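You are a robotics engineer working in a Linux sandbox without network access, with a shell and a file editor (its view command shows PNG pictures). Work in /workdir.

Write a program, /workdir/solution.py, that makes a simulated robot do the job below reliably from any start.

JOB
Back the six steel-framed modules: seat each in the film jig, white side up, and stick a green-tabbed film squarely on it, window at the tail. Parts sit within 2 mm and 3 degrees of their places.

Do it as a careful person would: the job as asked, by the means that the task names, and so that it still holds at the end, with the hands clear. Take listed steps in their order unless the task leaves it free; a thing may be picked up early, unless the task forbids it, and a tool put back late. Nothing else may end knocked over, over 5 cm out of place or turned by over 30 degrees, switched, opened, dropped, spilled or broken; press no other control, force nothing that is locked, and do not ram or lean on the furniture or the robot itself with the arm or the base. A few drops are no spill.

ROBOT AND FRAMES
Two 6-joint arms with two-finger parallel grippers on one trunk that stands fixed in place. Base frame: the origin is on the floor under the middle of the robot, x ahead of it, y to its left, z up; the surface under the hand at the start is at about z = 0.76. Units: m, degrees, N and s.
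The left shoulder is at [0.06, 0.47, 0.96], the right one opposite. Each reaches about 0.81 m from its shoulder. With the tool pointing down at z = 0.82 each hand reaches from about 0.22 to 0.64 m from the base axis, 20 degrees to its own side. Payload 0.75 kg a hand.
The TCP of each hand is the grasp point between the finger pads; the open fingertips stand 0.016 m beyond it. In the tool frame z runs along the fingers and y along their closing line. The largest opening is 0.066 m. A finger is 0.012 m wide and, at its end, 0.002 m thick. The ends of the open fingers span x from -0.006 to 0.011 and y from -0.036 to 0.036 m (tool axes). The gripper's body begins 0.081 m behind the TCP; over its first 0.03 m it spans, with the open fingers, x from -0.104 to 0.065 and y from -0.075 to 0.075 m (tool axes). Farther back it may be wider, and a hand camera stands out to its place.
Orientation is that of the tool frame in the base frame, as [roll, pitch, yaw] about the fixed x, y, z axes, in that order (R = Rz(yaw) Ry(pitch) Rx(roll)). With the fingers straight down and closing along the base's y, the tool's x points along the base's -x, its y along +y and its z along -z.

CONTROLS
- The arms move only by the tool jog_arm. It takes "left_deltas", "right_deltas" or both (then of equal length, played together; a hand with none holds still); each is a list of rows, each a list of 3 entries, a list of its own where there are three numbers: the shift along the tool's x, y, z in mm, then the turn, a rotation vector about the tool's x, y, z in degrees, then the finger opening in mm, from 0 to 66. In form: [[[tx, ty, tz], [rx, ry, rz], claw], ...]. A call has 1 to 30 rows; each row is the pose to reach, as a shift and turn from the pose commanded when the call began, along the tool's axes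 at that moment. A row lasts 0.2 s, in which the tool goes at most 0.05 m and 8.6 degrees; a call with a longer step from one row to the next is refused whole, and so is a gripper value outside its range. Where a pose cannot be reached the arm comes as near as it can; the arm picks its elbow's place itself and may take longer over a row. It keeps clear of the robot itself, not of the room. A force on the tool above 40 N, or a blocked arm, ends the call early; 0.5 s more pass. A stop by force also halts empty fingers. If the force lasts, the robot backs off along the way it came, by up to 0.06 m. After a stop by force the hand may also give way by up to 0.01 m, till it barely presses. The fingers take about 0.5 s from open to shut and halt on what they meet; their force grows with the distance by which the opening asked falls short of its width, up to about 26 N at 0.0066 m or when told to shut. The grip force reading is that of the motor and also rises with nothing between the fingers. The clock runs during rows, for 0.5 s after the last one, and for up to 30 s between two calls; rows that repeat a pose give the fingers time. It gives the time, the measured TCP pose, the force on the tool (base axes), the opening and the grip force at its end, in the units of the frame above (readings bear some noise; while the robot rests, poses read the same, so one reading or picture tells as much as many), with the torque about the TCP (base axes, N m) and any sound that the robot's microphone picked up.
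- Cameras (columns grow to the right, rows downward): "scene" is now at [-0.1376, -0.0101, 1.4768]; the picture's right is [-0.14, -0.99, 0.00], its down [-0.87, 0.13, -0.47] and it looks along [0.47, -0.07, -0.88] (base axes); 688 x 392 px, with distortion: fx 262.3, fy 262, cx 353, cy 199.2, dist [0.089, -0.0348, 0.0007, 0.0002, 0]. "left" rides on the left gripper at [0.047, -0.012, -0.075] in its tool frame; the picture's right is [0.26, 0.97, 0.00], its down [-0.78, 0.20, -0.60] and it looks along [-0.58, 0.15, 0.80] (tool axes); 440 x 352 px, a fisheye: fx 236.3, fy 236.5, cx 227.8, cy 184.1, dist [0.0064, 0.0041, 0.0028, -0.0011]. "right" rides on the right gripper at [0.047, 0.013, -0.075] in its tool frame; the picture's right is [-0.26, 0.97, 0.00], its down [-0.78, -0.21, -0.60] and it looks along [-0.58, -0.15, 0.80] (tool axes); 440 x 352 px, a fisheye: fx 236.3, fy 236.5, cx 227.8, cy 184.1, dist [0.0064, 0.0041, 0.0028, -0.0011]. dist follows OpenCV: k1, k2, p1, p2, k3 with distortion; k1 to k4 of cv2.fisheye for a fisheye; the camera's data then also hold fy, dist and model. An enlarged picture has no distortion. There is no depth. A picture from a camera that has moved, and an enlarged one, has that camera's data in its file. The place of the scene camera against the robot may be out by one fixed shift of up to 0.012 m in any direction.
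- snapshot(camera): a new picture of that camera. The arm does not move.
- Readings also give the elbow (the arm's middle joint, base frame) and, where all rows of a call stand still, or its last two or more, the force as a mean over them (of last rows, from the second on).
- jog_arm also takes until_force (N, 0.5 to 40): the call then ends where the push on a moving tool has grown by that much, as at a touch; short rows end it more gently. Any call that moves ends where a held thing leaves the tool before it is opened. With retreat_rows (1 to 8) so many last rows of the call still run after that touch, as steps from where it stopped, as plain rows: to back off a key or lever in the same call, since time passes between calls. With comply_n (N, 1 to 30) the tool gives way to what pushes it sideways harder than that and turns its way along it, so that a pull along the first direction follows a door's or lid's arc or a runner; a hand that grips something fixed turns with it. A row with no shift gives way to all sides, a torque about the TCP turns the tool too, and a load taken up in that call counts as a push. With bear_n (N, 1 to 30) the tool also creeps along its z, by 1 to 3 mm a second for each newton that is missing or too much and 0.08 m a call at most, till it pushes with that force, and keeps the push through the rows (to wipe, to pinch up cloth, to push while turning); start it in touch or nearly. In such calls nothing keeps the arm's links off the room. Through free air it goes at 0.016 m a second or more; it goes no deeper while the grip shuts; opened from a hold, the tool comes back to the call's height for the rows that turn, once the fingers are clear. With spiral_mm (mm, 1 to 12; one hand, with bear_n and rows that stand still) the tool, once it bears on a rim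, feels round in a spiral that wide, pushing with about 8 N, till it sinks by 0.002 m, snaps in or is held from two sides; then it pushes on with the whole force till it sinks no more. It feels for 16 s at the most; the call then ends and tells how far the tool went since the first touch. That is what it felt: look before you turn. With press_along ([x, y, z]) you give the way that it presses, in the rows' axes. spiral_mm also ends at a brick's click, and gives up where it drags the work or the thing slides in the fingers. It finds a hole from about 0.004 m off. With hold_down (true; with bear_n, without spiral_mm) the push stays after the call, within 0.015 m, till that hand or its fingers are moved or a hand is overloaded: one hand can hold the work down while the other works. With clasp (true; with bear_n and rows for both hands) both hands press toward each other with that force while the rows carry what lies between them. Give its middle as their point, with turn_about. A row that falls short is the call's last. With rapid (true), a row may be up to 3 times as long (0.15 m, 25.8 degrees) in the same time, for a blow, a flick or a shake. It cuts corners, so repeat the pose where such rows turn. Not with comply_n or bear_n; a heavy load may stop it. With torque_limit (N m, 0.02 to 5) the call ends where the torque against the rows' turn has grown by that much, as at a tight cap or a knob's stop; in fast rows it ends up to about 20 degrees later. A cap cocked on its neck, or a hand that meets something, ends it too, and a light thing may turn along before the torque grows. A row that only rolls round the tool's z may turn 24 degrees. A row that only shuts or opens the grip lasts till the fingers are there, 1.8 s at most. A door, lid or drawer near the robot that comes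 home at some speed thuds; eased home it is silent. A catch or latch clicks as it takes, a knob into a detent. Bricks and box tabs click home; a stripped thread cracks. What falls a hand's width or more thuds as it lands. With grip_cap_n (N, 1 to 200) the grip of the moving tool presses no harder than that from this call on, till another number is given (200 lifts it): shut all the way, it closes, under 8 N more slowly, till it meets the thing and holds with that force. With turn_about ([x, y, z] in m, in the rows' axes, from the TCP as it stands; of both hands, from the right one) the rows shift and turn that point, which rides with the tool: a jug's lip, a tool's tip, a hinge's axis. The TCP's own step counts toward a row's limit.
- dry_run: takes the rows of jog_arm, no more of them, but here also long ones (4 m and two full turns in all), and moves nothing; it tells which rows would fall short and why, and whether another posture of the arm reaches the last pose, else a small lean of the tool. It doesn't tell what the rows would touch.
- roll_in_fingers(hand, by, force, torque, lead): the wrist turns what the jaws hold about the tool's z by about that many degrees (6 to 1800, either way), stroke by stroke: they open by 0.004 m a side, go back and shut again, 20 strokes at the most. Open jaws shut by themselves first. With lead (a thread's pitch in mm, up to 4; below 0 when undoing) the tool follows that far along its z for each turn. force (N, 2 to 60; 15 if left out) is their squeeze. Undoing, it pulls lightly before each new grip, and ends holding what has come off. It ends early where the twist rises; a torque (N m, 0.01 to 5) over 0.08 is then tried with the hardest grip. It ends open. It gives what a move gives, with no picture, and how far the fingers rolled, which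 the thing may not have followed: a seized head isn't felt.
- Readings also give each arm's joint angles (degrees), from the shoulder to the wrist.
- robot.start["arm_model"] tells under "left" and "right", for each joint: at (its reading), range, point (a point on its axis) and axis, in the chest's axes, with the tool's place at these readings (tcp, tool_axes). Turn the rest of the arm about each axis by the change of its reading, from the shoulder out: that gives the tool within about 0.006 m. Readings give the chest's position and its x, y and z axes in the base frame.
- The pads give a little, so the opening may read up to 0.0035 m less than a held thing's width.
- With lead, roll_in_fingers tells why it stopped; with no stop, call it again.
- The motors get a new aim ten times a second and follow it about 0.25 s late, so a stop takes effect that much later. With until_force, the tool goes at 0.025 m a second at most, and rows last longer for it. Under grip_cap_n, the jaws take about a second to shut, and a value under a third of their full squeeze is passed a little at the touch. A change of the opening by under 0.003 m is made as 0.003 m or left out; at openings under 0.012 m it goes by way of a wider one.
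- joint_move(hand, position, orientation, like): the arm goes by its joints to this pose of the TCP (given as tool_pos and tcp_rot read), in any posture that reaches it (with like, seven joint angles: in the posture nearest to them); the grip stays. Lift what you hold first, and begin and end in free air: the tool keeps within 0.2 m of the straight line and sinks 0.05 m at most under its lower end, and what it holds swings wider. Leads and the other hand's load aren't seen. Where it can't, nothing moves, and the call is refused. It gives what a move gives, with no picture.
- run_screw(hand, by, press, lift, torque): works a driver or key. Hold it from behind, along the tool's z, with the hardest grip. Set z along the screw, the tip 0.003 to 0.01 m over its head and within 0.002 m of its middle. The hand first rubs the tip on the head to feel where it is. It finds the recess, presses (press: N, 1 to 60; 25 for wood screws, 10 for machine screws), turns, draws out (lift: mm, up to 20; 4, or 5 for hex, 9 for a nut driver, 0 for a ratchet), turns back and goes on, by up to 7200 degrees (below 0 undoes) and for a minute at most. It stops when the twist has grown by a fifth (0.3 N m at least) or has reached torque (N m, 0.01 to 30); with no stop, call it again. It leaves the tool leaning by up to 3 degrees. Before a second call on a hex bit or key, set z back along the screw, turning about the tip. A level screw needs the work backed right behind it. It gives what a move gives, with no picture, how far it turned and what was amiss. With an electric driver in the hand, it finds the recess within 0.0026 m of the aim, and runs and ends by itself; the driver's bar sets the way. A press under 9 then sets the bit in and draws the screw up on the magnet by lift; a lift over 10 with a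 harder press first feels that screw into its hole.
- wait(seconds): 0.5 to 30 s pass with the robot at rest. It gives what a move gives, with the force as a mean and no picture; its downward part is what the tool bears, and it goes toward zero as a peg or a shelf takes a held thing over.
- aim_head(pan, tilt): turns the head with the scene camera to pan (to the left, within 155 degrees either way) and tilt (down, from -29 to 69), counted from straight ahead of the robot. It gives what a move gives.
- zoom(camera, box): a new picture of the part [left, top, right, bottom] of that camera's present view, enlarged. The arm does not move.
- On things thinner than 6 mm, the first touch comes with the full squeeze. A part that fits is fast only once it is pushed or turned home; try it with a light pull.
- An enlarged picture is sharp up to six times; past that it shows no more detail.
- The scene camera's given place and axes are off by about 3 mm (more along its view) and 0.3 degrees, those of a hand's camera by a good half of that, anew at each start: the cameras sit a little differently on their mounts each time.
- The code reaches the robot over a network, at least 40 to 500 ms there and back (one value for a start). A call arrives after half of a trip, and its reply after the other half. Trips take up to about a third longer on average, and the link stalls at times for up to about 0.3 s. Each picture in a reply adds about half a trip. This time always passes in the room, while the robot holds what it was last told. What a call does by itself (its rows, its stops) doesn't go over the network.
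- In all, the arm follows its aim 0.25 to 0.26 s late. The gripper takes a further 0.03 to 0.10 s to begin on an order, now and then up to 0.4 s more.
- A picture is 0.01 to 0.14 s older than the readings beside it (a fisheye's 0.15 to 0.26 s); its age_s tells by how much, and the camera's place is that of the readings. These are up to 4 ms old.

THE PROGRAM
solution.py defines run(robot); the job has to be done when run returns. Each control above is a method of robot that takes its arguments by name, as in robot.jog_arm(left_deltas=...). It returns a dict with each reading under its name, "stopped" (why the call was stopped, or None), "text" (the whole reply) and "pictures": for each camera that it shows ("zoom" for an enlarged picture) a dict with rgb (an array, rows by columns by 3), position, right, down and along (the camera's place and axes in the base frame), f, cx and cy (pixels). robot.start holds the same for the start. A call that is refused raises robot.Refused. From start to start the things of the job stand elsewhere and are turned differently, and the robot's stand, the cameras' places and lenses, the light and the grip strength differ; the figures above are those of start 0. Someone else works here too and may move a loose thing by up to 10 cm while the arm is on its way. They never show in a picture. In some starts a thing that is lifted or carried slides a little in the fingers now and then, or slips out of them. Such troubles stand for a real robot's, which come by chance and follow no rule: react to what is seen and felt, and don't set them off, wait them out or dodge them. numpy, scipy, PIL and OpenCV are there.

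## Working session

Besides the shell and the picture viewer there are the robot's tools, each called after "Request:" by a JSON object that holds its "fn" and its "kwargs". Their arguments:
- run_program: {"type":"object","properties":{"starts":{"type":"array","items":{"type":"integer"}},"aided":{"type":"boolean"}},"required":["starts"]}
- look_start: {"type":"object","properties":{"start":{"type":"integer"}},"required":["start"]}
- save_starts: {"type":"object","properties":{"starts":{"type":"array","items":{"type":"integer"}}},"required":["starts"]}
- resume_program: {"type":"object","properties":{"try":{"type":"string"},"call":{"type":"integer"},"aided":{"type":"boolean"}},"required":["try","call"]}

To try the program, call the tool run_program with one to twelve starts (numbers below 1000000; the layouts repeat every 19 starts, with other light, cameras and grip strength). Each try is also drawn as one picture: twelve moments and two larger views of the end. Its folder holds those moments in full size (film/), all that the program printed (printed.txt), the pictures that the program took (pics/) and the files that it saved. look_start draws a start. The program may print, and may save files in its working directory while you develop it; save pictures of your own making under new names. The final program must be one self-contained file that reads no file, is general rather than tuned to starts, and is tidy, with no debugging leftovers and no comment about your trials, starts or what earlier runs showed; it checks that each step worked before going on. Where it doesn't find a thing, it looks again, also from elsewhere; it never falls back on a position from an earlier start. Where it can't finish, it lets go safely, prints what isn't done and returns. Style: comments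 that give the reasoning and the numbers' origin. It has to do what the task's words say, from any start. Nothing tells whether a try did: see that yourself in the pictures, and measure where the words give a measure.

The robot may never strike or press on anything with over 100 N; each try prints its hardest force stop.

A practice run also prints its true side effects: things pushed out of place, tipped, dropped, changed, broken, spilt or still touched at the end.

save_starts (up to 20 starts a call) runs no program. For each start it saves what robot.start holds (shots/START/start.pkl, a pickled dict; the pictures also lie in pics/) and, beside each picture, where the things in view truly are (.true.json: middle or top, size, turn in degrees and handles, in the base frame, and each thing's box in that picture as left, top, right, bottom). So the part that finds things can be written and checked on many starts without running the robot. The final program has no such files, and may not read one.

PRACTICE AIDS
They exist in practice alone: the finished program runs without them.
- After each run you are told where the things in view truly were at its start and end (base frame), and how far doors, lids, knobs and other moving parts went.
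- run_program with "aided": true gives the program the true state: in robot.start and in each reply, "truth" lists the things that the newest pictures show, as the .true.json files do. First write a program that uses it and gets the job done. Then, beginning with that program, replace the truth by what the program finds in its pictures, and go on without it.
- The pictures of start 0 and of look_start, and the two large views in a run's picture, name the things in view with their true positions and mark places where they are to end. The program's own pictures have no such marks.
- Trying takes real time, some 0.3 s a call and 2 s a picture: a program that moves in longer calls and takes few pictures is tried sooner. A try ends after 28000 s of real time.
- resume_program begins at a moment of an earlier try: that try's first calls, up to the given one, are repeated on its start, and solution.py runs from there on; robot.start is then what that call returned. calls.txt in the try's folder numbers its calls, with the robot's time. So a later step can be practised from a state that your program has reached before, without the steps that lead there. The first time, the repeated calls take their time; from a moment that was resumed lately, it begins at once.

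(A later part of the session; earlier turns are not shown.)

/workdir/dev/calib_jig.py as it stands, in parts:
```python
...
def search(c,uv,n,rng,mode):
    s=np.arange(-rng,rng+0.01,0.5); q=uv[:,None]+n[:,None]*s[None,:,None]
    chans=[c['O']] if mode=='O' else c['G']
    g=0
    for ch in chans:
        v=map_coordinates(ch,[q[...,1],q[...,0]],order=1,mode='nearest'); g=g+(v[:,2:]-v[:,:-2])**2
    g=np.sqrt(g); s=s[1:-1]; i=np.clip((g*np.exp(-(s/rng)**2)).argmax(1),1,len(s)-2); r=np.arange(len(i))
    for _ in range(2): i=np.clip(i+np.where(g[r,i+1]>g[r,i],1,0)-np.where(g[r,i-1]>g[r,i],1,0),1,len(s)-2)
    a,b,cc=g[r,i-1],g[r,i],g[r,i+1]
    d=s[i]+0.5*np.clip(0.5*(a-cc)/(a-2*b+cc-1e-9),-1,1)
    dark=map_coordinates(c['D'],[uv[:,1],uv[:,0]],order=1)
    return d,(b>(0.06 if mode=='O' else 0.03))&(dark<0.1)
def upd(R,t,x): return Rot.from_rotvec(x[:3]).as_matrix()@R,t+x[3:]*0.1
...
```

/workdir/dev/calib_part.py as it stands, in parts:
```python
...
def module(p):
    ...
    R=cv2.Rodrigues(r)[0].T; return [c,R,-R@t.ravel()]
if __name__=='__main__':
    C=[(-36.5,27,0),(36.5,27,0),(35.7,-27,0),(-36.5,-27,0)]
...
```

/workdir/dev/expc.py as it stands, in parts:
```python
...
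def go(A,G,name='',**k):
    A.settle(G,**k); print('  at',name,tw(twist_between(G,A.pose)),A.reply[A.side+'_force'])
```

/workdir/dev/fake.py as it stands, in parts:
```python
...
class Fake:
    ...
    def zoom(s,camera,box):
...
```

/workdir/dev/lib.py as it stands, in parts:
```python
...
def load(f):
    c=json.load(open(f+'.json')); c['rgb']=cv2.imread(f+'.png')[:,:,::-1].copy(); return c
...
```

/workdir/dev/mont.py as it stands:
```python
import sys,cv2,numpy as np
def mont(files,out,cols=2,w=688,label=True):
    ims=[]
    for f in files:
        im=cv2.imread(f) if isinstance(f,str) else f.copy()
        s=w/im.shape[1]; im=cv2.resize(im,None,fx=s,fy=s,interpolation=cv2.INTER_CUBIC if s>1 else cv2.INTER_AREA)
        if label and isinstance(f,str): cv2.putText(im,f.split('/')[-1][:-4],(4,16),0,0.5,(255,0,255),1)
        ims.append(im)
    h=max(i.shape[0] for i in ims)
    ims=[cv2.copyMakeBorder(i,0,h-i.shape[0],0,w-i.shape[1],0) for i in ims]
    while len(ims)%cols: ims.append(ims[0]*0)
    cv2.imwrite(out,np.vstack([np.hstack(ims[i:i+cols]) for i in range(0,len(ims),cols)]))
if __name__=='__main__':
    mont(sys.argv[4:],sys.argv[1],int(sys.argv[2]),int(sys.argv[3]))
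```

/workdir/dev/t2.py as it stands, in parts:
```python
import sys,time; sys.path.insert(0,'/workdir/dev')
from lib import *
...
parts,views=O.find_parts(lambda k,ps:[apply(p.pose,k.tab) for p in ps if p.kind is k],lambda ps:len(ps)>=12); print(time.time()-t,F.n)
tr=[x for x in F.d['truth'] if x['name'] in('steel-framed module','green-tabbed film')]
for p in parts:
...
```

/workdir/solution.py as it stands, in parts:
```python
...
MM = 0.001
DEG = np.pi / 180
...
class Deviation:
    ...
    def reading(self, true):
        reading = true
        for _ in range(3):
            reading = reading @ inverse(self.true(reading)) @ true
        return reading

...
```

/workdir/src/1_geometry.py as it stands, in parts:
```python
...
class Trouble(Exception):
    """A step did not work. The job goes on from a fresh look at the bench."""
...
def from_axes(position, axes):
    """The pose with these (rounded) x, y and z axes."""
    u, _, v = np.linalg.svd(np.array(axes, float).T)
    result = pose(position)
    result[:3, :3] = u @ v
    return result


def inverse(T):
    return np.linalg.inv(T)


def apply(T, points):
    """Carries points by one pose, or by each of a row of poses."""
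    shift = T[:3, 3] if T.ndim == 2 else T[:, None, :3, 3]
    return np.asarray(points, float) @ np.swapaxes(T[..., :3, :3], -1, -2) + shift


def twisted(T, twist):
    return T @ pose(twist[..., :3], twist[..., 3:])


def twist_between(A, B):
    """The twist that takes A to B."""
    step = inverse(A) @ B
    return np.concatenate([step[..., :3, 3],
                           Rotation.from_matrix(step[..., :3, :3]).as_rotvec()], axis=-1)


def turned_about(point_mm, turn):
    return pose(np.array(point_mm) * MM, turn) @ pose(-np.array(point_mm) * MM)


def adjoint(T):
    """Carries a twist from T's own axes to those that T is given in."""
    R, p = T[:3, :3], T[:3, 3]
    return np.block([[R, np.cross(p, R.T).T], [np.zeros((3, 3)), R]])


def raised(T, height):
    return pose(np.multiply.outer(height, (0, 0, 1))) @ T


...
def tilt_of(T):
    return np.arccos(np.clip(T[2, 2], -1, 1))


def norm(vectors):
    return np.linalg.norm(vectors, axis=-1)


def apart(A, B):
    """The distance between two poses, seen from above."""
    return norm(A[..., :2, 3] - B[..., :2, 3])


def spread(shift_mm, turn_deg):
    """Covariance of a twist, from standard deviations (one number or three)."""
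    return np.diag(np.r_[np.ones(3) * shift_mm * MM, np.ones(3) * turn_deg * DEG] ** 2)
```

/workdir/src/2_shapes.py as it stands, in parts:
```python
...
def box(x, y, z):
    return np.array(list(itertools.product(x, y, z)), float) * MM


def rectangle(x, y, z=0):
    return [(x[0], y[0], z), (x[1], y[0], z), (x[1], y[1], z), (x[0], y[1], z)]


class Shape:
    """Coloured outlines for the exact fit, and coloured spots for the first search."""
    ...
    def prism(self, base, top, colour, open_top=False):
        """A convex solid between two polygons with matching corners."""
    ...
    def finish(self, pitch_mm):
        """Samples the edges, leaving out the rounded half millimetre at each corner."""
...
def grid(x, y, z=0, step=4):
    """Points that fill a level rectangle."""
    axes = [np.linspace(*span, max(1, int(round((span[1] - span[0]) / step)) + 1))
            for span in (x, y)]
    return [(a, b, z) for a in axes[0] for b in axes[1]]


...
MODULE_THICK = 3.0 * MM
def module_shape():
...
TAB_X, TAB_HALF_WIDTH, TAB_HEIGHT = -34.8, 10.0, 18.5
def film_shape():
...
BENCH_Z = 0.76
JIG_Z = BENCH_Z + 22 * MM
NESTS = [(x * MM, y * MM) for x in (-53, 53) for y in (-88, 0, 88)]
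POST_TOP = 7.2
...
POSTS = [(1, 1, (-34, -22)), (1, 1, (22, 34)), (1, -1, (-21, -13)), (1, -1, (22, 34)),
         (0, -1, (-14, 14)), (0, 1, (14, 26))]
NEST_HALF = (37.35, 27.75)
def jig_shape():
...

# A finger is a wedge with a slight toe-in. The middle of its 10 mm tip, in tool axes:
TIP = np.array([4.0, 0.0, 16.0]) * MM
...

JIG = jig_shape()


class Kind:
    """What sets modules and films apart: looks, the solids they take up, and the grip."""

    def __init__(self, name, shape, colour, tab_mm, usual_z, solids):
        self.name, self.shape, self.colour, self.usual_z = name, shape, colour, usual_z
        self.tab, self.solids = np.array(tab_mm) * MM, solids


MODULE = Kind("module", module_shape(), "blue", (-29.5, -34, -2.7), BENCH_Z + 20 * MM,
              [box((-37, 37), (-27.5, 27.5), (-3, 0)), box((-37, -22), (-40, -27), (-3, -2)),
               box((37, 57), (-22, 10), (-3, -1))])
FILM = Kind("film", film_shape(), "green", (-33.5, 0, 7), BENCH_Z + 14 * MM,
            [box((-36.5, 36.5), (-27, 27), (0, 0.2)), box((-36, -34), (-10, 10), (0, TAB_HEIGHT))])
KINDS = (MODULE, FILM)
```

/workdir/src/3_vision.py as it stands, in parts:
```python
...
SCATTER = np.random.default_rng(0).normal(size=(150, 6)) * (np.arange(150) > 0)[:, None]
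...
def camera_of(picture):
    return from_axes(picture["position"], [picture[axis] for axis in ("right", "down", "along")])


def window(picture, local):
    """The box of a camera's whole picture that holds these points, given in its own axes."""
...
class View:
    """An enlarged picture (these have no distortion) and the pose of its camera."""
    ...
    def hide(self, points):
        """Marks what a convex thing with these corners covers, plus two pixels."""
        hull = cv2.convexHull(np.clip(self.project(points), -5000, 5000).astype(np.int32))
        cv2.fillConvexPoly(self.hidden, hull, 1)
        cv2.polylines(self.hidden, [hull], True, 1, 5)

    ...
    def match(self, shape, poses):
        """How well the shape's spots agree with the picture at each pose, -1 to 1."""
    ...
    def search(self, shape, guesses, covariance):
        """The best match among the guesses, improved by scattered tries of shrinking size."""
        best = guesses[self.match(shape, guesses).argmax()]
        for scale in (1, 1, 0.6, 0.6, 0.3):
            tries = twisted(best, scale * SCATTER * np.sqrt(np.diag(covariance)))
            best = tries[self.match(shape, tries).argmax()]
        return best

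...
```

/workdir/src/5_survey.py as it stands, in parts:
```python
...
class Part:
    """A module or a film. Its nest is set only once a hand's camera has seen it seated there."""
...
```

```bash
cd /workdir && cat > src/4_arm.py <<'E'
# ---------------------------------------------------------------- the arms

class Linkage:
    """An arm's geometry. Its six angles are the heading of the arm's plane, the upper arm's
    slope, the elbow's bend, and the wrist's roll, pitch and roll."""

    AXES = np.array([(0, 0, 1), (0, -1, 0), (0, 1, 0), (1, 0, 0), (0, 1, 0), (1, 0, 0)])
    # The joints' ranges less a margin; the pitch keeps 20 degrees off the wrist's singularity.
    LOW = np.array([-120, 9.0, 10, -160, 20, -170]) * DEG
    HIGH = np.array([120, 150, 150, 160, 120, 170]) * DEG

    def __init__(self, start, side):
        model = start["arm_model"][side]
        chest = from_axes(start["chest position"], start["chest axes"])
        joints = apply(chest, [*model["point"], model["tcp"]])[[1, 3, 5, 7]]
        self.shoulder = joints[0]
        self.upper, self.fore, self.hand = norm(np.diff(joints, axis=0))

    def frames(self, angles):
        """The frame after each joint, and the tool's."""
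        links = [self.shoulder] + [(length, 0, 0) for length in (0, self.upper, self.fore, 0, 0)]
        steps = [pose(link, angles[..., i, None] * self.AXES[i]) for i, link in enumerate(links)]
        steps.append(pose((self.hand, 0, 0), (0, np.pi / 2, 0)))
        return list(itertools.accumulate(steps, np.matmul))

    def tool(self, angles):
        return self.frames(angles)[-1]

    def jacobian(self, angles):
        """The tool's twist per turn of each joint."""
        *frames, tool = self.frames(angles)
        return np.array([adjoint(inverse(tool) @ frame)[:, 3:] @ axis
                         for frame, axis in zip(frames, self.AXES)]).T

    def angles(self, tool):
        """The angles for poses of the tool; out of reach they leave the arm straight."""
        wrist = tool[..., :3, 3] - self.hand * tool[..., :3, 2] - self.shoulder
        (x, y, z), a, b = np.moveaxis(wrist, -1, 0), self.upper, self.fore
        heading = np.arctan2(y, x)
        bend = np.arccos(np.clip((norm(wrist) ** 2 - a * a - b * b) / (2 * a * b), -1, 1))
        slope = np.arctan2(z, np.hypot(x, y)) + np.arctan2(b * np.sin(bend), a + b * np.cos(bend))
        m = (pose(turn=np.multiply.outer(slope - bend, (0, 1, 0)))
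             @ pose(turn=np.multiply.outer(-heading, (0, 0, 1)))
             @ tool @ pose(turn=(0, -np.pi / 2, 0)))
        return np.stack([heading, slope, bend, np.arctan2(m[..., 1, 0], -m[..., 2, 0]),
                         np.arccos(np.clip(m[..., 0, 0], -1, 1)),
                         np.arctan2(m[..., 0, 1], m[..., 0, 2])], axis=-1)

    def room(self, angles):
        """How far the joint nearest to its limit is from it."""
        return np.minimum(angles - self.LOW, self.HIGH - angles).min(axis=-1)


class Deviation:
    """A Kalman filter for how far the true hand lies from its reading. Its states are an offset
    in each joint, the sag of shoulder and elbow, a shift of the base, and a twist of the tool
    that holds only nearby. Their spreads add up to the "some mm and 2 to 6 degrees" given."""

    NEARBY = spread(2.0, 0.6)

    def __init__(self, linkage):
        self.linkage, self.last = linkage, None
        self.state = np.zeros(17)
        self.covariance = np.zeros((17, 17))
        self.covariance[:11, :11] = np.diag(np.r_[[1.0 * DEG] * 3, [2.5 * DEG] * 3,
                                                  [1.0 * DEG] * 2, [7 * MM] * 3] ** 2)
        self.covariance[11:, 11:] = self.NEARBY

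    @staticmethod
    def _levers(angles):
        """The load on shoulder and elbow, as a share of that on a level arm."""
        upper, fore = np.cos(angles[..., 1]), np.cos(angles[..., 1] - angles[..., 2])
        return np.stack([(upper + fore) / 2, fore], axis=-1)

    def _offsets(self, angles):
        return self.state[:6] + self._levers(angles) * self.state[6:8] @ np.eye(6)[1:3]

    def _effect(self, angles):
        """The tool's twist per unit of each state."""
        joints = self.linkage.jacobian(angles)
        shift = np.vstack([self.linkage.tool(angles)[:3, :3].T, np.zeros((3, 3))])
        return np.hstack([joints, joints[:, 1:3] * self._levers(angles), shift, np.eye(6)])

    def true(self, angles):
        tool = self.linkage.tool(angles + self._offsets(angles))
        return pose(self.state[8:11]) @ twisted(tool, self.state[11:])

    def angles(self, true):
        """The angles that are read where the tool truly has this pose."""
        tool = pose(-self.state[8:11]) @ true @ inverse(twisted(np.eye(4), self.state[11:]))
        angles = self.linkage.angles(tool)
        return angles - self._offsets(angles - self._offsets(angles))

    def doubt(self, angles):
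        """Lets the nearby part fade with the way gone, and gives the covariance of the twist."""
        tool = self.linkage.tool(angles)
        if self.last is not None:
            step = twist_between(self.last, tool)
            kept = np.exp(-norm(step[:3]) / 0.3 - norm(step[3:]) / 1.0 - 0.003)
            fade = np.r_[np.ones(11), np.full(6, kept)]
            self.state *= fade
            self.covariance *= np.outer(fade, fade)
            self.covariance[11:, 11:] += (1 - kept ** 2) * self.NEARBY
        self.last = tool
        effect = self._effect(angles)
        return effect @ self.covariance @ effect.T

    def learn(self, angles, seen, covariance):
        effect = self._effect(angles)
        gain = self.covariance @ effect.T @ inverse(effect @ self.covariance @ effect.T + covariance)
        for _ in range(2):
            before, miss = self.state, twist_between(self.true(angles), seen)
            self.state = before + gain @ miss
            break
        self.covariance = self.covariance - gain @ effect @ self.covariance


class Arm:
    """Moves one arm to true poses. Friction makes each joint trail its command by a lag that
    depends on the way it turns, so commands lead by that lag, which is learnt as the arm goes."""

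    # Lags as measured in free air at half a metre's reach, turning down and turning up.
    LAGS = np.array([[-0.16, 0.35, -0.9, -0.15, -0.15, -0.1],
                     [0.16, 1.9, -0.15, 0.15, 0.15, 0.1]]) * DEG
    # Errors under these are left alone; they move the fingertips by 0.3 mm or so.
    CLOSE = np.array([0.04, 0.04, 0.06, 0.1, 0.1, 0.2]) * DEG
    # N m per radian of lag, from the force read while pressing on the jig.
    STIFFNESS = np.array([255, 290, 255, 100, 100, 100])

    def __init__(self, robot, side):
        self.robot, self.side = robot, side
        self.linkage = Linkage(robot.start, side)
        self.deviation = Deviation(self.linkage)
        self.lags, self.ways = self.LAGS.copy(), np.zeros(6)
        self.claw, self.command, self.doubt = FULL_OPENING, None, None
        self._read(robot.start)
        self.whole = robot.start["pictures"][side]
        self.mount = self.given_mount = inverse(self.reading) @ camera_of(self.whole)

    def _read(self, reply):
        turn = Rotation.from_euler("xyz", reply[self.side + "_tcp_rot"], degrees=True)
        self.reading = pose(reply[self.side + "_tool_pos"], turn.as_rotvec())
        self.opening = reply[self.side + "_gripper_width"] / MM
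        self.reply = reply

    @property
    def angles(self):
        return self.linkage.angles(self.reading)

    @property
    def pose(self):
        return self.deviation.true(self.angles)

    def room_at(self, true):
        return self.linkage.room(self.deviation.angles(true))

    def set_command(self, reading):
        """An absolute move. Jogs are relative to the command, which this makes known."""
        turn = Rotation.from_matrix(reading[:3, :3]).as_euler("xyz", degrees=True)
        self._read(self.robot.joint_move(
            hand=self.side, position=reading[:3, 3].tolist(), orientation=turn.tolist(),
            like=self.reply[self.side + "_joint angles"]))
        self.command, self.ways = self.linkage.angles(reading), np.zeros(6)

    def _rows_needed(self, path, shift_mm, turn_deg):
        """For each leg of a path of joint angles, its length in rows of this size."""
        poses = self.linkage.tool(path)
        steps = twist_between(poses[:-1], poses[1:])
        return np.maximum(norm(steps[:, :3]) / (shift_mm * MM),
                          norm(steps[:, 3:]) / (turn_deg * DEG))

    def _jog(self, commands):
        """Sends joint commands as rows: 30 to a call, none over 50 mm or 8.6 degrees."""
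        path = np.vstack([self.command, commands])
        counts = self._rows_needed(path, 46, 8).astype(int) + 1
        commands = np.vstack([np.linspace(a, b, count + 1)[1:]
                              for a, b, count in zip(path, path[1:], counts)])
        for call in np.array_split(commands, np.ceil(len(commands) / 30)):
            steps = twist_between(self.linkage.tool(self.command), self.linkage.tool(call))
            rows = [[(step[:3] / MM).tolist(), (step[3:] / DEG).tolist(), float(self.claw)]
                    for step in steps]
            self._read(self.robot.jog_arm(**{self.side + "_deltas": rows}))
            self.command = call[-1]
            if self.reply["stopped"]:
                self.command, self.ways = self.angles, np.zeros(6)
                raise Trouble(self.reply["stopped"])

    def _load(self, angles):
        """Factors on the lags: lifting the shoulder takes more the farther out the hand is."""
        factors = np.ones((2, 6))
        factors[1, 1] = apart(self.linkage.tool(angles), pose(self.linkage.shoulder)) / 0.5
        return factors

    def _follow(self, path, learn=True):
        """Goes through these joint angles, a row each, and rests for two rows."""
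        at = self.angles
        lead, moved, commands = self.command - at, np.zeros(6, bool), []
        for angles in np.clip(path, Linkage.LOW - 0.5 * DEG, Linkage.HIGH + 3 * DEG):
            step = np.where(np.abs(angles - at) > self.CLOSE, angles - at, 0)
            down, up = self.lags * self._load(angles)
            # A joint that goes on the same way keeps its present lag for the first degree.
            kept = np.exp(-np.abs(step) / DEG) * ((step == 0) | (step * self.ways > 0))
            lead = kept * lead + (1 - kept) * np.where(step > 0, up, down)
            self.ways = np.where(step == 0, self.ways, np.sign(step))
            at, moved = at + step, moved | (step != 0)
            commands.append(at + lead)
        self._jog(commands + commands[-1:] * 2)
        if learn:
            miss = np.clip((self.command - self.angles) / self._load(at) - self.lags, -DEG, DEG)
            self.lags += 0.25 * miss * (moved & (self.ways == [[-1], [1]]))

    def line(self, goal, touching=False):
        """Moves straight to the true pose: at 40 mm a second, or at 15 where it ends in touch."""
        start = self.pose
        twist = twist_between(start, goal)
        count = int(max(norm(twist[:3]) / ((3 if touching else 8) * MM),
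                        norm(twist[3:]) / (4 * DEG))) + 1
        poses = twisted(start, np.outer(np.arange(1, count + 1) / count, twist))
        self._follow(self.deviation.angles(poses), learn=not touching)

    def settle(self, goal, within_mm):
        """Moves straight to the true pose and corrects what the friction left over sideways."""
        for _ in range(4):
            self.line(goal)
            miss = apply(self.pose, TIP) - apply(goal, TIP)
            if norm(miss[:2]) < within_mm * MM and abs(miss[2]) < 1.5 * MM:
                return
        if norm(miss) > 4 * MM:
            raise Trouble(f"the {self.side} hand does not get to its place")

    def travel(self, goal, lack):
        """Goes by the joints, lifted on the way by the height that lack(poses) asks for."""
        start, end = self.angles, self.deviation.angles(goal)
        poses = self.deviation.true(np.linspace(start, end, 41))
        # The lift falls off gently to either side of where it is needed.
        way = np.r_[0, np.cumsum(apart(poses[:-1], poses[1:]))]
        lift = (lack(poses) - 0.3 * np.maximum(np.abs(way - way[:, None]) - 20 * MM, 0)).max(axis=1)
        path = np.vstack([start, self.deviation.angles(raised(poses, np.maximum(lift, 0))), end])
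        rows = np.r_[0, np.cumsum(self._rows_needed(path, 26, 6.5) + 1e-6)]
        # It starts and stops gently, and is at 130 mm a second half way.
        at = rows[-1] * (1 - np.cos(np.linspace(0, np.pi, int(1.57 * rows[-1]) + 3)[1:])) / 2
        self._follow(np.transpose([np.interp(at, rows, joint) for joint in path.T]))

    def grip(self, claw):
        """Five rows outlast the fingers' delay and their half second of travel."""
        self.claw = claw
        self._jog([self.command] * 5)

    def press(self, newtons):
        """Pushes the fingertips straight down for a second, by the lags that this force takes."""
        force = self.pose[:3, :3].T @ (0, 0, -newtons)
        lags = self.linkage.jacobian(self.angles).T @ np.r_[force, np.cross(TIP, force)]
        shares = [0.25, 0.5, 0.75] + [1] * 6 + [0.5, 0]
        self._jog(self.command + np.outer(shares, lags / self.STIFFNESS))

    def look(self, points):
        """A picture of these points from the hand, with its camera where it is believed to be.
        The box stays within 35 degrees of the fingertips, where the camera sees past the hand."""
        left, top, right, bottom = window(self.whole, apply(inverse(self.pose @ self.mount), points))
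        frame = [int(v) for v in np.clip([left, top, right, bottom], (60, 0, 300, 170),
                                         (160, 60, 400, 260))]
        view = View(self.robot.zoom(camera=self.side, box=frame)["pictures"]["zoom"])
        self.reading = view.camera @ inverse(self.given_mount)
        self.doubt = self.deviation.doubt(self.angles)
        view.camera = self.pose @ self.mount
        return view

    def hide_fingers(self, view):
        for solid in finger_solids(self.opening):
            view.hide(apply(self.pose, solid))

    def calibrate(self, view):
        """The camera sits some 2 mm off its given place; the fingertips show by how much."""
        fit = view.fit(fingertips_shape(self.opening), self.pose, self.pose, spread(3, 0.1), 16)
        if fit.share > 0.5:
            self.mount = inverse(fit.pose) @ view.camera
            view.camera = self.pose @ self.mount
        return fit.share > 0.5

    def expect(self, T, covariance):
        """The covariance of where a thing will seem to be, given the doubt about the hand."""
        carry = adjoint(inverse(T) @ self.pose)
        return covariance + carry @ self.doubt @ carry.T

    def orient(self, view, fit, T, covariance):
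        """Learns from a thing that is known to be at T, and gives its pose as seen after that."""
        seen = inverse(view.camera) @ fit.pose
        carry = adjoint(inverse(self.pose) @ fit.pose)
        blur = inverse(fit.information + inverse(spread(100, 30)))
        self.deviation.learn(self.angles, T @ inverse(fit.pose) @ self.pose,
                             carry @ (covariance + blur) @ carry.T)
        view.camera = self.pose @ self.mount
        return view.camera @ seen


E
python3 - <<'E'
s=open('/workdir/src/4_arm.py').read()
s=s.replace('''        for _ in range(2):
            before, miss = self.state, twist_between(self.true(angles), seen)
            self.state = before + gain @ miss
            break
''','''        self.state = self.state + gain @ twist_between(self.true(angles), seen)
''')
open('/workdir/src/4_arm.py','w').write(s)
s=open('/workdir/src/3_vision.py').read()
s=s.replace('''        best = guesses[self.match(shape, guesses).argmax()]
''','''        best = guesses[self.match(shape, guesses).argmax()]
        scatter = SCATTER @ np.linalg.cholesky(covariance + 1e-12 * np.eye(6)).T
''').replace("twisted(best, scale * SCATTER * np.sqrt(np.diag(covariance)))","twisted(best, scale * scatter)")
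open('/workdir/src/3_vision.py','w').write(s)
s=open('/workdir/src/2_shapes.py').read()
a=s.index('# A finger is a wedge'); 
s=s[:a]+'''JIG = jig_shape()


def jig_solids():
    solids = [box((-105, 105), (-137, 137), (-22, -11.75))]
    for x, y in NESTS:
        solids.append(box((-30, 30), (-18, 18), (-12, 0)) + (x, y, 0))
        for axis, side, span in POSTS:
            across = side * (NEST_HALF[axis] + np.array([0, 6]))
            solids.append(box(*((span, across) if axis else (across, span)), (-12, POST_TOP))
                          + (x, y, 0))
    return solids


# A finger is a wedge with a slight toe-in. The middle of its 10 mm tip, in tool axes:
TIP = np.array([4.0, 0.0, 16.0]) * MM
FULL_OPENING = 66.0


def finger_section(opening_mm, side, back_mm):
    """The corners of a finger's cross-section, so far back from its tip."""
    x = (-0.9 - 0.35 * back_mm, 8.9 + 0.24 * back_mm)
    y = side * (opening_mm / 2 + np.array([0.24 + 0.09 * back_mm, 2.0 + 0.35 * back_mm]))
    return rectangle(x, y, 16 - back_mm)


def finger_solids(opening_mm):
    """Each finger's wedge and its knuckle."""
    return [solid for side in (-1, 1) for solid in (
        np.vstack([finger_section(opening_mm, side, back) for back in (0, 70)]) * MM,
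        box((24, 30.5), side * (opening_mm / 2 + np.array([4, 28])), (-50, -60)))]


def fingertips_shape(opening_mm):
    shape = Shape()
    for side in (-1, 1):
        shape.prism(finger_section(opening_mm, side, 0), finger_section(opening_mm, side, 25),
                    "black", open_top=True)
    return shape.finish(1.0)


def finger_points(openings_mm):
    """Points on the fingers' edges and faces, at these openings."""
    sections = np.array([finger_section(opening, side, back) for opening in openings_mm
                         for side in (-1, 1) for back in range(0, 64, 4)]) * MM
    return np.vstack([*sections, *(sections[:, ::2] + sections[:, 1::2]) / 2])


def body_points():
    """Points on the rest of the gripper: the fingers' rail, the camera, the bracket that stands
    out opposite to it, and the wrist. Each is a strip between two (x, z), with its half width."""
    strips = [((-30, -81), (30, -81), 75), ((-30, -105), (30, -105), 75),
              ((-28, -54), (31, -50), 55), ((40, -78), (60, -68), 24), ((60, -68), (70, -82), 24),
              ((-40, -90), (-97, -104), 21), ((-97, -104), (-107, -108), 21),
              ((-107, -108), (-116, -134), 21), ((-45, -200), (45, -200), 45)]
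    return np.array([(x, y, z) for a, b, half in strips
                     for x, z in np.linspace(a, b, int(norm(np.subtract(a, b)) / 14) + 2)
                     for y in np.linspace(-half, half, half // 7 + 1)]) * MM


BODY = body_points()
DOWN = pose(turn=(0, np.pi, 0))
# A tilt about the closing line takes the wrist toward the yaw's direction and so adds up to
# 0.16 m of reach. Above zero it brings the camera over the work, below zero down beside it.
TILTS = np.array([-30, -20, -10, 0, 10, 20, 27, 34, 40, 45, 50])


def hold(x, y, lowest_mm, yaw_deg, tilt_deg):
    """A pose of the tool, by where its fingertips are and how high their lower corner is."""
    z = lowest_mm + 5 * np.sin(abs(tilt_deg) * DEG)
    return (level(np.array([x, y, z]) * MM, yaw_deg * DEG) @ DOWN
            @ pose(turn=(0, tilt_deg * DEG, 0)) @ pose(-TIP))


def tilt_cost(tilt_deg):
    """From upright to 27 degrees the camera sees best and the hand is well clear of the bench."""
    return max(-tilt_deg / 10, (tilt_deg - 27) / 10, abs(tilt_deg - 15) / 100)


class Kind:
    """What sets modules and films apart. The grasps are poses of the tool in the part's axes,
    each with a cost; a grasp may be taken higher by the slack where something is in the way."""

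    def __init__(self, name, shape, colour, tab_mm, usual_z, solids, claws, slack_mm, grasps):
        self.name, self.shape, self.colour, self.usual_z = name, shape, colour, usual_z
        self.tab, self.solids, self.slack = np.array(tab_mm) * MM, solids, slack_mm * MM
        self.opening, self.width, self.squeeze = claws
        self.grasps, self.grasp_costs = map(np.array, zip(*grasps))
        self.fingers = finger_points((self.opening, self.width))
        self.points = np.vstack([grid(*np.transpose([solid[0], solid[-1]])[:2] / MM,
                                      solid[0, 2] / MM, 7) for solid in solids]) * MM

    def covers(self, T, points, margin):
        """Which points lie over or under such a part at T."""
        local = apply(inverse(T), points)[..., :2]
        return np.any([((local > solid[0, :2] - margin) & (local < solid[-1, :2] + margin)).all(-1)
                       for solid in self.solids], axis=0)


# A module is taken by its long edges, between the posts, the tips 3.5 mm under its bottom.
# Asking for 10 mm less than its width gives nearly the full squeeze.
MODULE = Kind("module", module_shape(), "blue", (-29.5, -34, -2.7), BENCH_Z + 20 * MM,
              [box((-37, 37), (-27.5, 27.5), (-3, 0)), box((-37, -22), (-40, -27), (-3, -2)),
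               box((37, 57), (-22, 10), (-3, -1))], (FULL_OPENING, 55, 45), 2.5,
              [(hold(x, 0, -6.5, yaw, tilt), tilt_cost(tilt) + abs(x - 2) / 12)
               for x in (-16, -8, 2, 8, 14) for yaw in (0, 180) for tilt in TILTS])
# A film is pinched by its upright tab, high enough to clear the posts, and never by its glue.
FILM = Kind("film", film_shape(), "green", (-33.5, 0, 7), BENCH_Z + 14 * MM,
            [box((-36.5, 36.5), (-27, 27), (0, 0.2)), box((-36, -34), (-10, 10), (0, TAB_HEIGHT))],
            (16, 0, 0), 4,
            [(hold(TAB_X, -side * 3 * np.sin(tilt * DEG), 6, side * 90, tilt), tilt_cost(tilt))
             for side in (-1, 1) for tilt in TILTS])
KINDS = (MODULE, FILM)


'''
open('/workdir/src/2_shapes.py','w').write(s)
E
cat > src/6_plan.py <<'E'
# ---------------------------------------------------------------- planning
# Neither arm reaches all nests, and a grip that reaches one may not suit the way a part lies.
# So a part goes in hops, each with one arm and one grasp, and is put down in between:
# on a vacated pad of the holder, on the film plate, or in a nest that is still empty.

class Heights:
    """Maps of how high things stand, with a cell to the millimetre. The one for the fingers has
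    1.5 mm to spare round each thing, the one for the gripper's body and for travel 9 mm."""

    SIZE = np.array([1000, 1700])

    def __init__(self, jig, solids):
        self.origin = jig[:2, 3] - self.SIZE / 2 * MM
        # Fingertips may touch the bare bench; the body keeps over all that lies flat on it.
        self.fine = np.full(self.SIZE, BENCH_Z - 3 * MM, np.float32)
        self.wide = np.full(self.SIZE, JIG_Z - 2 * MM, np.float32)
        for solid in sorted(solids, key=lambda solid: solid[:, 2].max()):
            hull, top = cv2.convexHull(self._cells(solid)[:, ::-1].copy()), solid[:, 2].max()
            for heights, margin in [(self.fine, 3), (self.wide, 18)][:1 + (top > JIG_Z - 2 * MM)]:
                cv2.fillConvexPoly(heights, hull, top)
                cv2.polylines(heights, [hull], True, top, margin)
        # Stacks of trays begin 0.22 m behind the jig's middle.
        self.wide[self.SIZE[0] // 2 + 220:] = BENCH_Z + 0.2

    def _cells(self, points):
        cells = np.rint((points[..., :2] - self.origin) / MM).astype(np.int32)
        return np.clip(cells, 0, self.SIZE - 1).astype(np.int32)

    def _depth(self, heights, tools, points):
        points = apply(tools, points)
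        cells = self._cells(points)
        return (heights[cells[..., 0], cells[..., 1]] - points[..., 2]).max(axis=-1)

    def lack(self, tools, fingers):
        """How much higher the tool would have to be for 1 mm under the fingers, 4 under the body."""
        return np.maximum(0, np.maximum(self._depth(self.fine, tools, fingers) + 1 * MM,
                                        self._depth(self.wide, tools, BODY) + 4 * MM))

    def lack_on_way(self, tools, points):
        """The same in travel, where the arm strays by up to a centimetre: 18 mm under all."""
        return self._depth(self.wide, tools, np.vstack([points, BODY])) + 18 * MM


class Place:
    """Where a part lies (part) or may be put. In a nest, level is what the nest has to hold
    before: 0 nothing, 1 a module. A lean is how the part is held as it is let go."""

    def __init__(self, T, part=None, nest=None, level=0, lean=None, cost=0):
        self.pose, self.part, self.nest, self.level, self.cost = T, part, nest, level, cost
        self.leaning = lean is not None
        self.release = T @ lean if self.leaning else T


class Bench:
    """What is known of the things on the bench."""

    def __init__(self, jig, tall):
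        self.jig, self.parts, self.spots = jig, [], {kind: [] for kind in KINDS}
        self.fixed = [apply(jig, solid) for solid in jig_solids()]
        self.fixed += [box((-22, 22), (-22, 22), (0, 35)) + point for point in tall]

    def seat(self, nest):
        """The pose of a module in this nest, and of the film on it."""
        return self.jig @ pose((*NESTS[nest], MODULE_THICK))

    def levels(self):
        return tuple(sum(part.nest == nest for part in self.parts) for nest in range(len(NESTS)))

    def loose(self):
        return [part for part in self.parts if part.nest is None]

    def heights(self, parts):
        return Heights(self.jig, self.fixed + [apply(part.pose, solid) for part in parts
                                               for solid in part.kind.solids])

    def others(self, part):
        return [other for other in self.parts if other is not part]

    def overlapping(self, kind, T):
        """The loose parts that come within 3 mm of a part at T."""
        return [part for part in self.loose() if apart(part.pose, T) < 0.13
                and part.kind.covers(part.pose, apply(T, kind.points), 3 * MM).any()]

    def places(self, kind):
        """Costs are in the units of a hop, which counts 10."""
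        places = [Place(part.pose, part) for part in self.loose() if part.kind is kind]
        places += [Place(T) for T in self.spots[kind]]
        for nest in range(len(NESTS)):
            seat, level = self.seat(nest), KINDS.index(kind)
            places.append(Place(seat, nest=nest, level=level))
            places += [Place(seat, nest=nest, level=level, lean=lean, cost=cost)
                       for lean, cost in LEANS[kind]]
            if kind is FILM:
                places.append(Place(raised(seat, -MODULE_THICK), nest=nest, cost=6))
        return places


# The farthest nests can lie just out of a level part's reach. A film is then set down on its
# head edge and a module on an edge of the pedestal, and each tips home between the posts.
LEANS = {FILM: [(turned_about((-36.5, 0, 0), (0, -a * DEG, 0)), 6 + a) for a in (4, 8, 12)],
         MODULE: [(turned_about((0, -np.sign(a) * 18, -3), (a * DEG, 0, 0)), 6 + abs(a))
                  for a in (-10, -5, 5, 10)]}


class Planner:
    HOP = 10
    # A part may be let go this far over its seat, just clear of the posts, which guide it.
    DROP = 10 * MM

    def __init__(self, bench, arms):
        self.bench, self.arms, self.failures = bench, arms, []

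    def tool_costs(self, arm, tools, heights, fingers, allowance):
        """The cost of each pose of the tool: it grows near the joints' limits, where the pose has
        to be raised to clear things, and near poses at which something went wrong before."""
        room = arm.room_at(tools)
        costs = np.where(room > 0, 12 * np.exp(-np.abs(room) / (3 * DEG)), np.inf)
        usable = np.flatnonzero(room > 0)
        if len(usable):
            lack = heights.lack(tools[usable], fingers)
            costs[usable] += np.where(lack <= allowance, lack / MM, np.inf)
        for failed in self.failures:
            step = twist_between(failed, tools)
            costs += 6 * ((norm(step[:, :3]) < 15 * MM) & (norm(step[:, 3:]) < 12 * DEG))
        return costs

    def grasp_costs(self, kind, T, heights, allowance):
        """For a part at T: the cost of each arm with each grasp, in one row."""
        return np.concatenate([self.tool_costs(arm, T @ kind.grasps, heights, kind.fingers, allowance)
                               + kind.grasp_costs / 2 for arm in self.arms])

    def best_grasp(self, part, place):
        """The cost, arm and grasp of a hop, with all other parts where they are now."""
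        kind, heights = part.kind, self.bench.heights(self.bench.others(part))
        costs = (self.grasp_costs(kind, part.pose, heights, kind.slack)
                 + self.grasp_costs(kind, place.release, heights, self.DROP))
        arm, grasp = divmod(costs.argmin(), len(kind.grasps))
        return costs.min(), self.arms[arm], kind.grasps[grasp]

    def next_hop(self):
        """The first hop (part, place) of the cheapest way to fill most nests, or None.
        The search runs over what the nests hold; each step takes the handiest loose part."""
        bench = self.bench
        heights = bench.heights([part for part in bench.parts if part.nest is not None])
        routes = [Routes(self, kind, heights) for kind in KINDS]
        queue, seen = [(0, 0, bench.levels(), frozenset(bench.loose()), None)], set()
        best, most, order = None, sum(bench.levels()), itertools.count(1)
        while queue and most < 2 * len(NESTS):
            cost, _, levels, loose, first = heapq.heappop(queue)
            if levels in seen:
                continue
            seen.add(levels)
            if sum(levels) > most:
                best, most = first, sum(levels)
            for route in routes:
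                for step, source, target, after in route.steps(levels, loose):
                    # Films wait till all modules are seated, unless they need an empty nest.
                    step += 2 * levels.count(0) * (route.kind is FILM)
                    heapq.heappush(queue, (cost + step, next(order), after, loose - {source.part},
                                           first or (source, target)))
        if best is None:
            return None
        source, target = best
        return source.part or next(part for part in bench.parts if part.nest == source.nest), target

    def clearing_hop(self, part, place):
        """A hop that takes a loose part out of the way of this one, or None."""
        bench = self.bench
        near = [(min(apart(other.pose, part.pose), apart(other.pose, place.pose)), i)
                for i, other in enumerate(bench.loose()) if other is not part]
        for other in [bench.loose()[i] for gap, i in sorted(near) if gap < 0.12]:
            free = [Place(T) for T in bench.spots[other.kind]
                    if apart(T, place.pose) > 0.1 and set(bench.overlapping(other.kind, T)) <= {other}]
            costs = [self.best_grasp(other, spot)[0] for spot in free]
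            if min(costs, default=np.inf) < np.inf:
                return other, free[np.argmin(costs)]
        return None


class Routes:
    """The cost of a hop between any two places for one kind of part. Loose parts are left out
    of the heights here, since most of them will be gone by the time of a later hop."""

    def __init__(self, planner, kind, heights):
        self.kind, self.places = kind, planner.bench.places(kind)
        self.level = KINDS.index(kind)
        self.blockers = [set(planner.bench.overlapping(kind, place.pose)) for place in self.places]
        take, put = (np.array([planner.grasp_costs(kind, place.release, heights, allowance)
                               for place in self.places])
                     for allowance in (kind.slack, planner.DROP))
        poses = np.array([place.pose for place in self.places])
        self.costs = ((take[:, None] + put).min(axis=2) + planner.HOP
                      + [place.cost for place in self.places] + 3 * apart(poses[:, None], poses))

    def steps(self, levels, loose):
        """Each way to fill a nest a level higher: cost, the first hop's places, levels after."""
        places = list(enumerate(self.places))
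        open_ = [(i, p) for i, p in places if not p.part and (p.nest is None or levels[p.nest] == p.level)]
        goals = [i for i, p in open_ if p.nest is not None and p.level == self.level]
        relays = [i for i, p in open_ if p.level == 0 and not p.leaning and not self.blockers[i] & loose]
        groups = [[i for i, p in places if p.part in loose]]
        if self.kind is MODULE:
            # A seated module without a film may go on to another nest.
            groups += [[i] for i, p in places if p.nest is not None and not p.leaning and levels[p.nest] == 1]
        for sources in groups:
            if not (sources and goals):
                continue
            costs = self.costs[sources].min(axis=0)
            first = np.c_[np.array(sources)[self.costs[sources].argmin(axis=0)], np.arange(len(places))]
            for _ in range(2 if relays else 0):
                via = costs[relays, None] + self.costs[relays]
                better = via.min(axis=0) < costs
                first[better] = first[relays][via.argmin(axis=0)[better]]
                costs = np.minimum(costs, via.min(axis=0))
            for goal in goals:
                if costs[goal] < np.inf:
                    source, after = self.places[first[goal, 0]], list(levels)
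                    after[self.places[goal].nest] += 1
                    if not source.part:
                        after[source.nest] -= 1
                    yield costs[goal], source, self.places[first[goal, 1]], tuple(after)


E
cat > dev/t3.py <<'E'
import sys,time,pickle; sys.path.insert(0,'/workdir/dev')
from lib import *
SH={0:(0,0),1:(0,-.05),2:(.15,0),3:(-.05,.1),4:(.05,.05),10:(.05,.05),15:(.05,.05),5:(.05,0),6:(.05,0),9:(.05,0),7:(.1,.15),8:(0,.1),18:(0,.1),11:(.05,.15),13:(.05,.15),12:(.15,.05),14:(-.05,.05),16:(.05,-.05),17:(0,.05)}
class R: pass
def world(i,err=(0,0)):
    r=R(); r.start=pickle.load(open(f'/workdir/shots/{i}/start.pkl','rb')); arms=[Arm(r,s) for s in('left','right')]
    for a in arms: a.deviation.state[8:10]=err
    dx,dy=SH[i]; J=level((0.41+dx,-0.05+dy,JIG_Z),0); b=Bench(J,[np.array([0.582+dx,0.105+dy,0.845])])
    d=json.load(open(f'/workdir/shots/{i}/pics/000_scene.true.json')); d=d if isinstance(d,list) else d['things']
    for t in d:
        if t['name']=='steel-framed module':
            T=level((*t['centre'][:2],0.78),t['yaw']*DEG)@pose((-.010,.006,0)); b.parts.append(Part(MODULE,T)); b.spots[MODULE]+=[T,T@level((0,0,0),np.pi)]
        if t['name']=='green-tabbed film':
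            b.parts.append(Part(FILM,level((*t['centre'][:2],t['centre'][2]-.0093),t['yaw']*DEG)))
    for x in (.374,.403,.433,.462):
        for y in(-.262,-.292,-.322,-.352,-.382):
            for yaw in (0,): b.spots[FILM].append(level((x+dx,y+dy,.7745),yaw*DEG))
    return b,arms
def tiltof(kind,g): 
    return round(np.degrees(np.arcsin(-g[2,0])) if False else np.degrees(np.arcsin(g[2,0]))), round(apply(g,TIP)[0]*1000)
if __name__=='__main__':
  err=np.array([float(x) for x in sys.argv[1].split(',')])*MM
  for i in map(int,sys.argv[2:]):
    b,arms=world(i,err); P=Planner(b,arms); t=time.time(); out=[]
    for n in range(40):
        hop=P.next_hop()
        if hop is None: break
        part,place=hop; c,arm,g=P.best_grasp(part,place); tag=''
        if c==np.inf or set(b.overlapping(part.kind,place.pose))-{part}:
            hop=P.clearing_hop(part,place); tag='!'
            if hop is None: out.append('STUCK'); break
            part,place=hop; c,arm,g=P.best_grasp(part,place)
        lack=b.heights(b.others(part)).lack(place.release@g,part.kind.fingers)
        out.append(f"{tag}{part.kind.name[0]}{'' if part.nest is None else part.nest}>{'s' if place.nest is None else place.nest}{'b' if part.kind is FILM and place.nest is not None and place.level==0 else ''}{'~%d'%round(tilt_of(place.release)/DEG) if place.leaning else ''}{arm.side[0].upper()}{tiltof(part.kind,g)[0]}"+(f"x{tiltof(part.kind,g)[1]}" if part.kind is MODULE else '')+(f"+{lack*1000:.0f}" if lack>.0005 else '')+(f"r{min(arm.room_at(place.release@g),arm.room_at(part.pose@g))/DEG:.0f}" if c>5 else ''))
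        part.pose=place.pose; part.nest=place.nest if place.nest is not None and place.level==KINDS.index(part.kind) else None
    print(i,len(b.parts),sum(b.levels()),'hops',len(out),f'{time.time()-t:.0f}s',' '.join(out),flush=True)
E
python3 dev/t3.py 0,0 0 2 7 12
```

```text
0 12 8 hops 8 4s m>5L10x2 m>4L40x8+1r4 m>1L10x2 m>2L10x2 f>2R10 f>4R10 f>1R10 f>5R27
2 12 2 hops 40 11s m>1~10L34x2 m>5L45x2+6r2 f>2bR27+2 !f>sR27 f>2bR27+2 !f>sR27 f>2bR27+2 !f>sR27 f>2bR27+2 !f>sR27 f>2bR27+2 !f>sR27 f>2bR27+2 !f>sR27 f>2bR27+2 !f>sR27 f>2bR27+2 !f>sR27 f>2bR27+2 !f>sR27 f>2bR27+2 !f>sR27 f>2bR27+2 !f>sR27 f>2bR27+2 !f>sR27 f>2bR27+2 !f>sR27 f>2bR27+2 !f>sR27 f>2bR27+2 !f>sR27 f>2bR27+2 !f>sR27 f>2bR27+2 !f>sR27 f>2bR27+2 !f>sR27 f>2bR27+2 !f>sR27
7 12 0 hops 40 23s !m>sL10x2 !m>sL10x2 !m>sL10x2 !m>sL10x2 !m>sL10x2 !m>sL10x2 !m>sL10x2 !m>sL10x2 !m>sL10x2 !m>sL10x2 !m>sL10x2 !m>sL10x2 !m>sL10x2 !m>sL10x2 !m>sL10x2 !m>sL10x2 !m>sL10x2 !m>sL10x2 !m>sL10x2 !m>sL10x2 !m>sL10x2 !m>sL10x2 !m>sL10x2 !m>sL10x2 !m>sL10x2 !m>sL10x2 !m>sL10x2 !m>sL10x2 !m>sL10x2 !m>sL10x2 !m>sL10x2 !m>sL10x2 !m>sL10x2 !m>sL10x2 !m>sL10x2 !m>sL10x2 !m>sL10x2 !m>sL10x2 !m>sL10x2 !m>sL10x2
12 12 8 hops 10 3s m>1L27x8 m>4~10L45x-8+9r1 m>2L0x2 m>sL10x2 m>5L34x8 f>4~8R45r3 f>2R45 f>1R27 f>0bR10+2 f>5L40r5
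```

```bash
cd /workdir && python3 - <<'E'
import sys; sys.path.insert(0,'dev')
from t3 import *
b,arms=world(0); P=Planner(b,arms); H=b.heights([])
for n in range(6):
    for a in arms:
        tools=b.seat(n)@MODULE.grasps; room=a.room_at(tools)/DEG; lack=H.lack(tools,MODULE.fingers)*1000
        print(n,a.side,(room>0).sum(),((room>0)&(lack<2.5)).sum())
tools=b.seat(1)@MODULE.grasps
print(TILTS); print((H._depth(H.fine,tools,MODULE.fingers)*1000).reshape(10,-1)); print((H._depth(H.wide,tools,BODY)*1000).reshape(10,-1)[4:6])
print((arms[1].deviation.angles(tools)/DEG)[44:66])
E
```

```text
0 left 0 0
0 right 110 35
1 left 57 23
1 right 93 35
2 left 92 34
2 right 61 24
3 left 0 0
3 right 83 31
4 left 24 5
4 right 63 24
5 left 59 24
5 right 33 9
[-30 -20 -10   0  10  20  27  34  40  45  50]
[[10.65 10.67 10.68 10.7  10.68 10.67 10.65 10.64 10.64 10.63 10.62]
 [10.65 10.67 10.68 10.7  10.68 10.67 10.65 10.64 10.64 10.63 10.62]
 [10.65 10.67 10.68 10.7   8.98  7.31  6.21  5.16  4.34  3.7   3.12]
 [ 5.75  7.31  8.98 10.7  10.68 10.67 10.65 10.64 10.64 10.63 10.62]
 [ 1.7  -3.06 -8.18 -8.25 -8.27 -5.73 -3.99  0.51  1.98  3.28  4.63]
 [-4.27 -8.28 -8.27 -8.25 -4.1   0.83  1.87  3.04  4.14  5.11  6.13]
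 [-7.25 -8.28 -8.27 -8.25 -4.1   0.83  1.87  3.04  4.14  5.11  6.13]
 [ 1.7  -3.06 -8.18 -8.25 -8.27 -8.28 -3.99 -2.02 -0.19  3.28  4.63]
 [-8.3  -8.28  4.8   6.7   6.99  7.39  7.73  8.11  8.47  8.79  9.12]
 [ 7.67  7.24  6.91  6.7  -3.34 -8.28 -8.3  -7.09 -2.35 -0.4   1.63]]
[[-42.05 -43.8  -50.48 -55.3  -53.55 -45.84 -39.41 -32.23 -19.52  -6.27   3.  ]
 [-35.46 -43.8  -50.48 -55.3  -53.55 -45.84 -44.06 -41.43 -25.35 -11.23   3.  ]]
[[  65.15   40.87   80.3   -40.27   44.57   92.97]
 [  61.41   40.19   75.49  -24.07   47.43   76.7 ]
 [  57.71   38.04   69.42  -10.49   53.7    63.57]
 [  54.2    34.46   62.07    0.     62.39   54.2 ]
 [  50.98   29.62   53.25    8.12   72.87   48.15]
 [  48.13   23.22   42.53   14.82   84.53   44.91]
 [  46.37   17.53   33.23   19.22   93.47   44.27]
 [  44.81    9.93   20.51   23.94  103.76   45.5 ]
 [  43.63   -1.49    0.     29.69  116.44   50.38]
 [  42.76   -2.63    0.     33.32  119.09   50.9 ]
 [  41.98   -3.85    0.     37.02  121.67   51.64]
 [  46.16   16.73   31.89   21.27   96.19 -135.55]
 [  48.7    24.74   45.01   14.99   83.47 -134.81]
 [  51.64   30.78   55.25    8.23   71.95 -131.36]
 [  54.92   35.32   63.75   -0.     61.57 -125.08]
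 [  58.48   38.6    70.82  -10.68   53.   -115.43]
 [  62.2    40.44   76.62  -24.48   46.89 -102.  ]
 [  64.82   40.85   79.93  -35.79   44.63  -90.66]
 [  67.38   40.52   82.61  -47.61   44.34  -78.6 ]
 [  69.48   39.67   84.39  -57.35   45.64  -68.55]
 [  71.12   38.57   85.5   -64.74   47.72  -60.85]
 [  72.66   37.12   86.26  -71.28   50.54  -53.98]]
```

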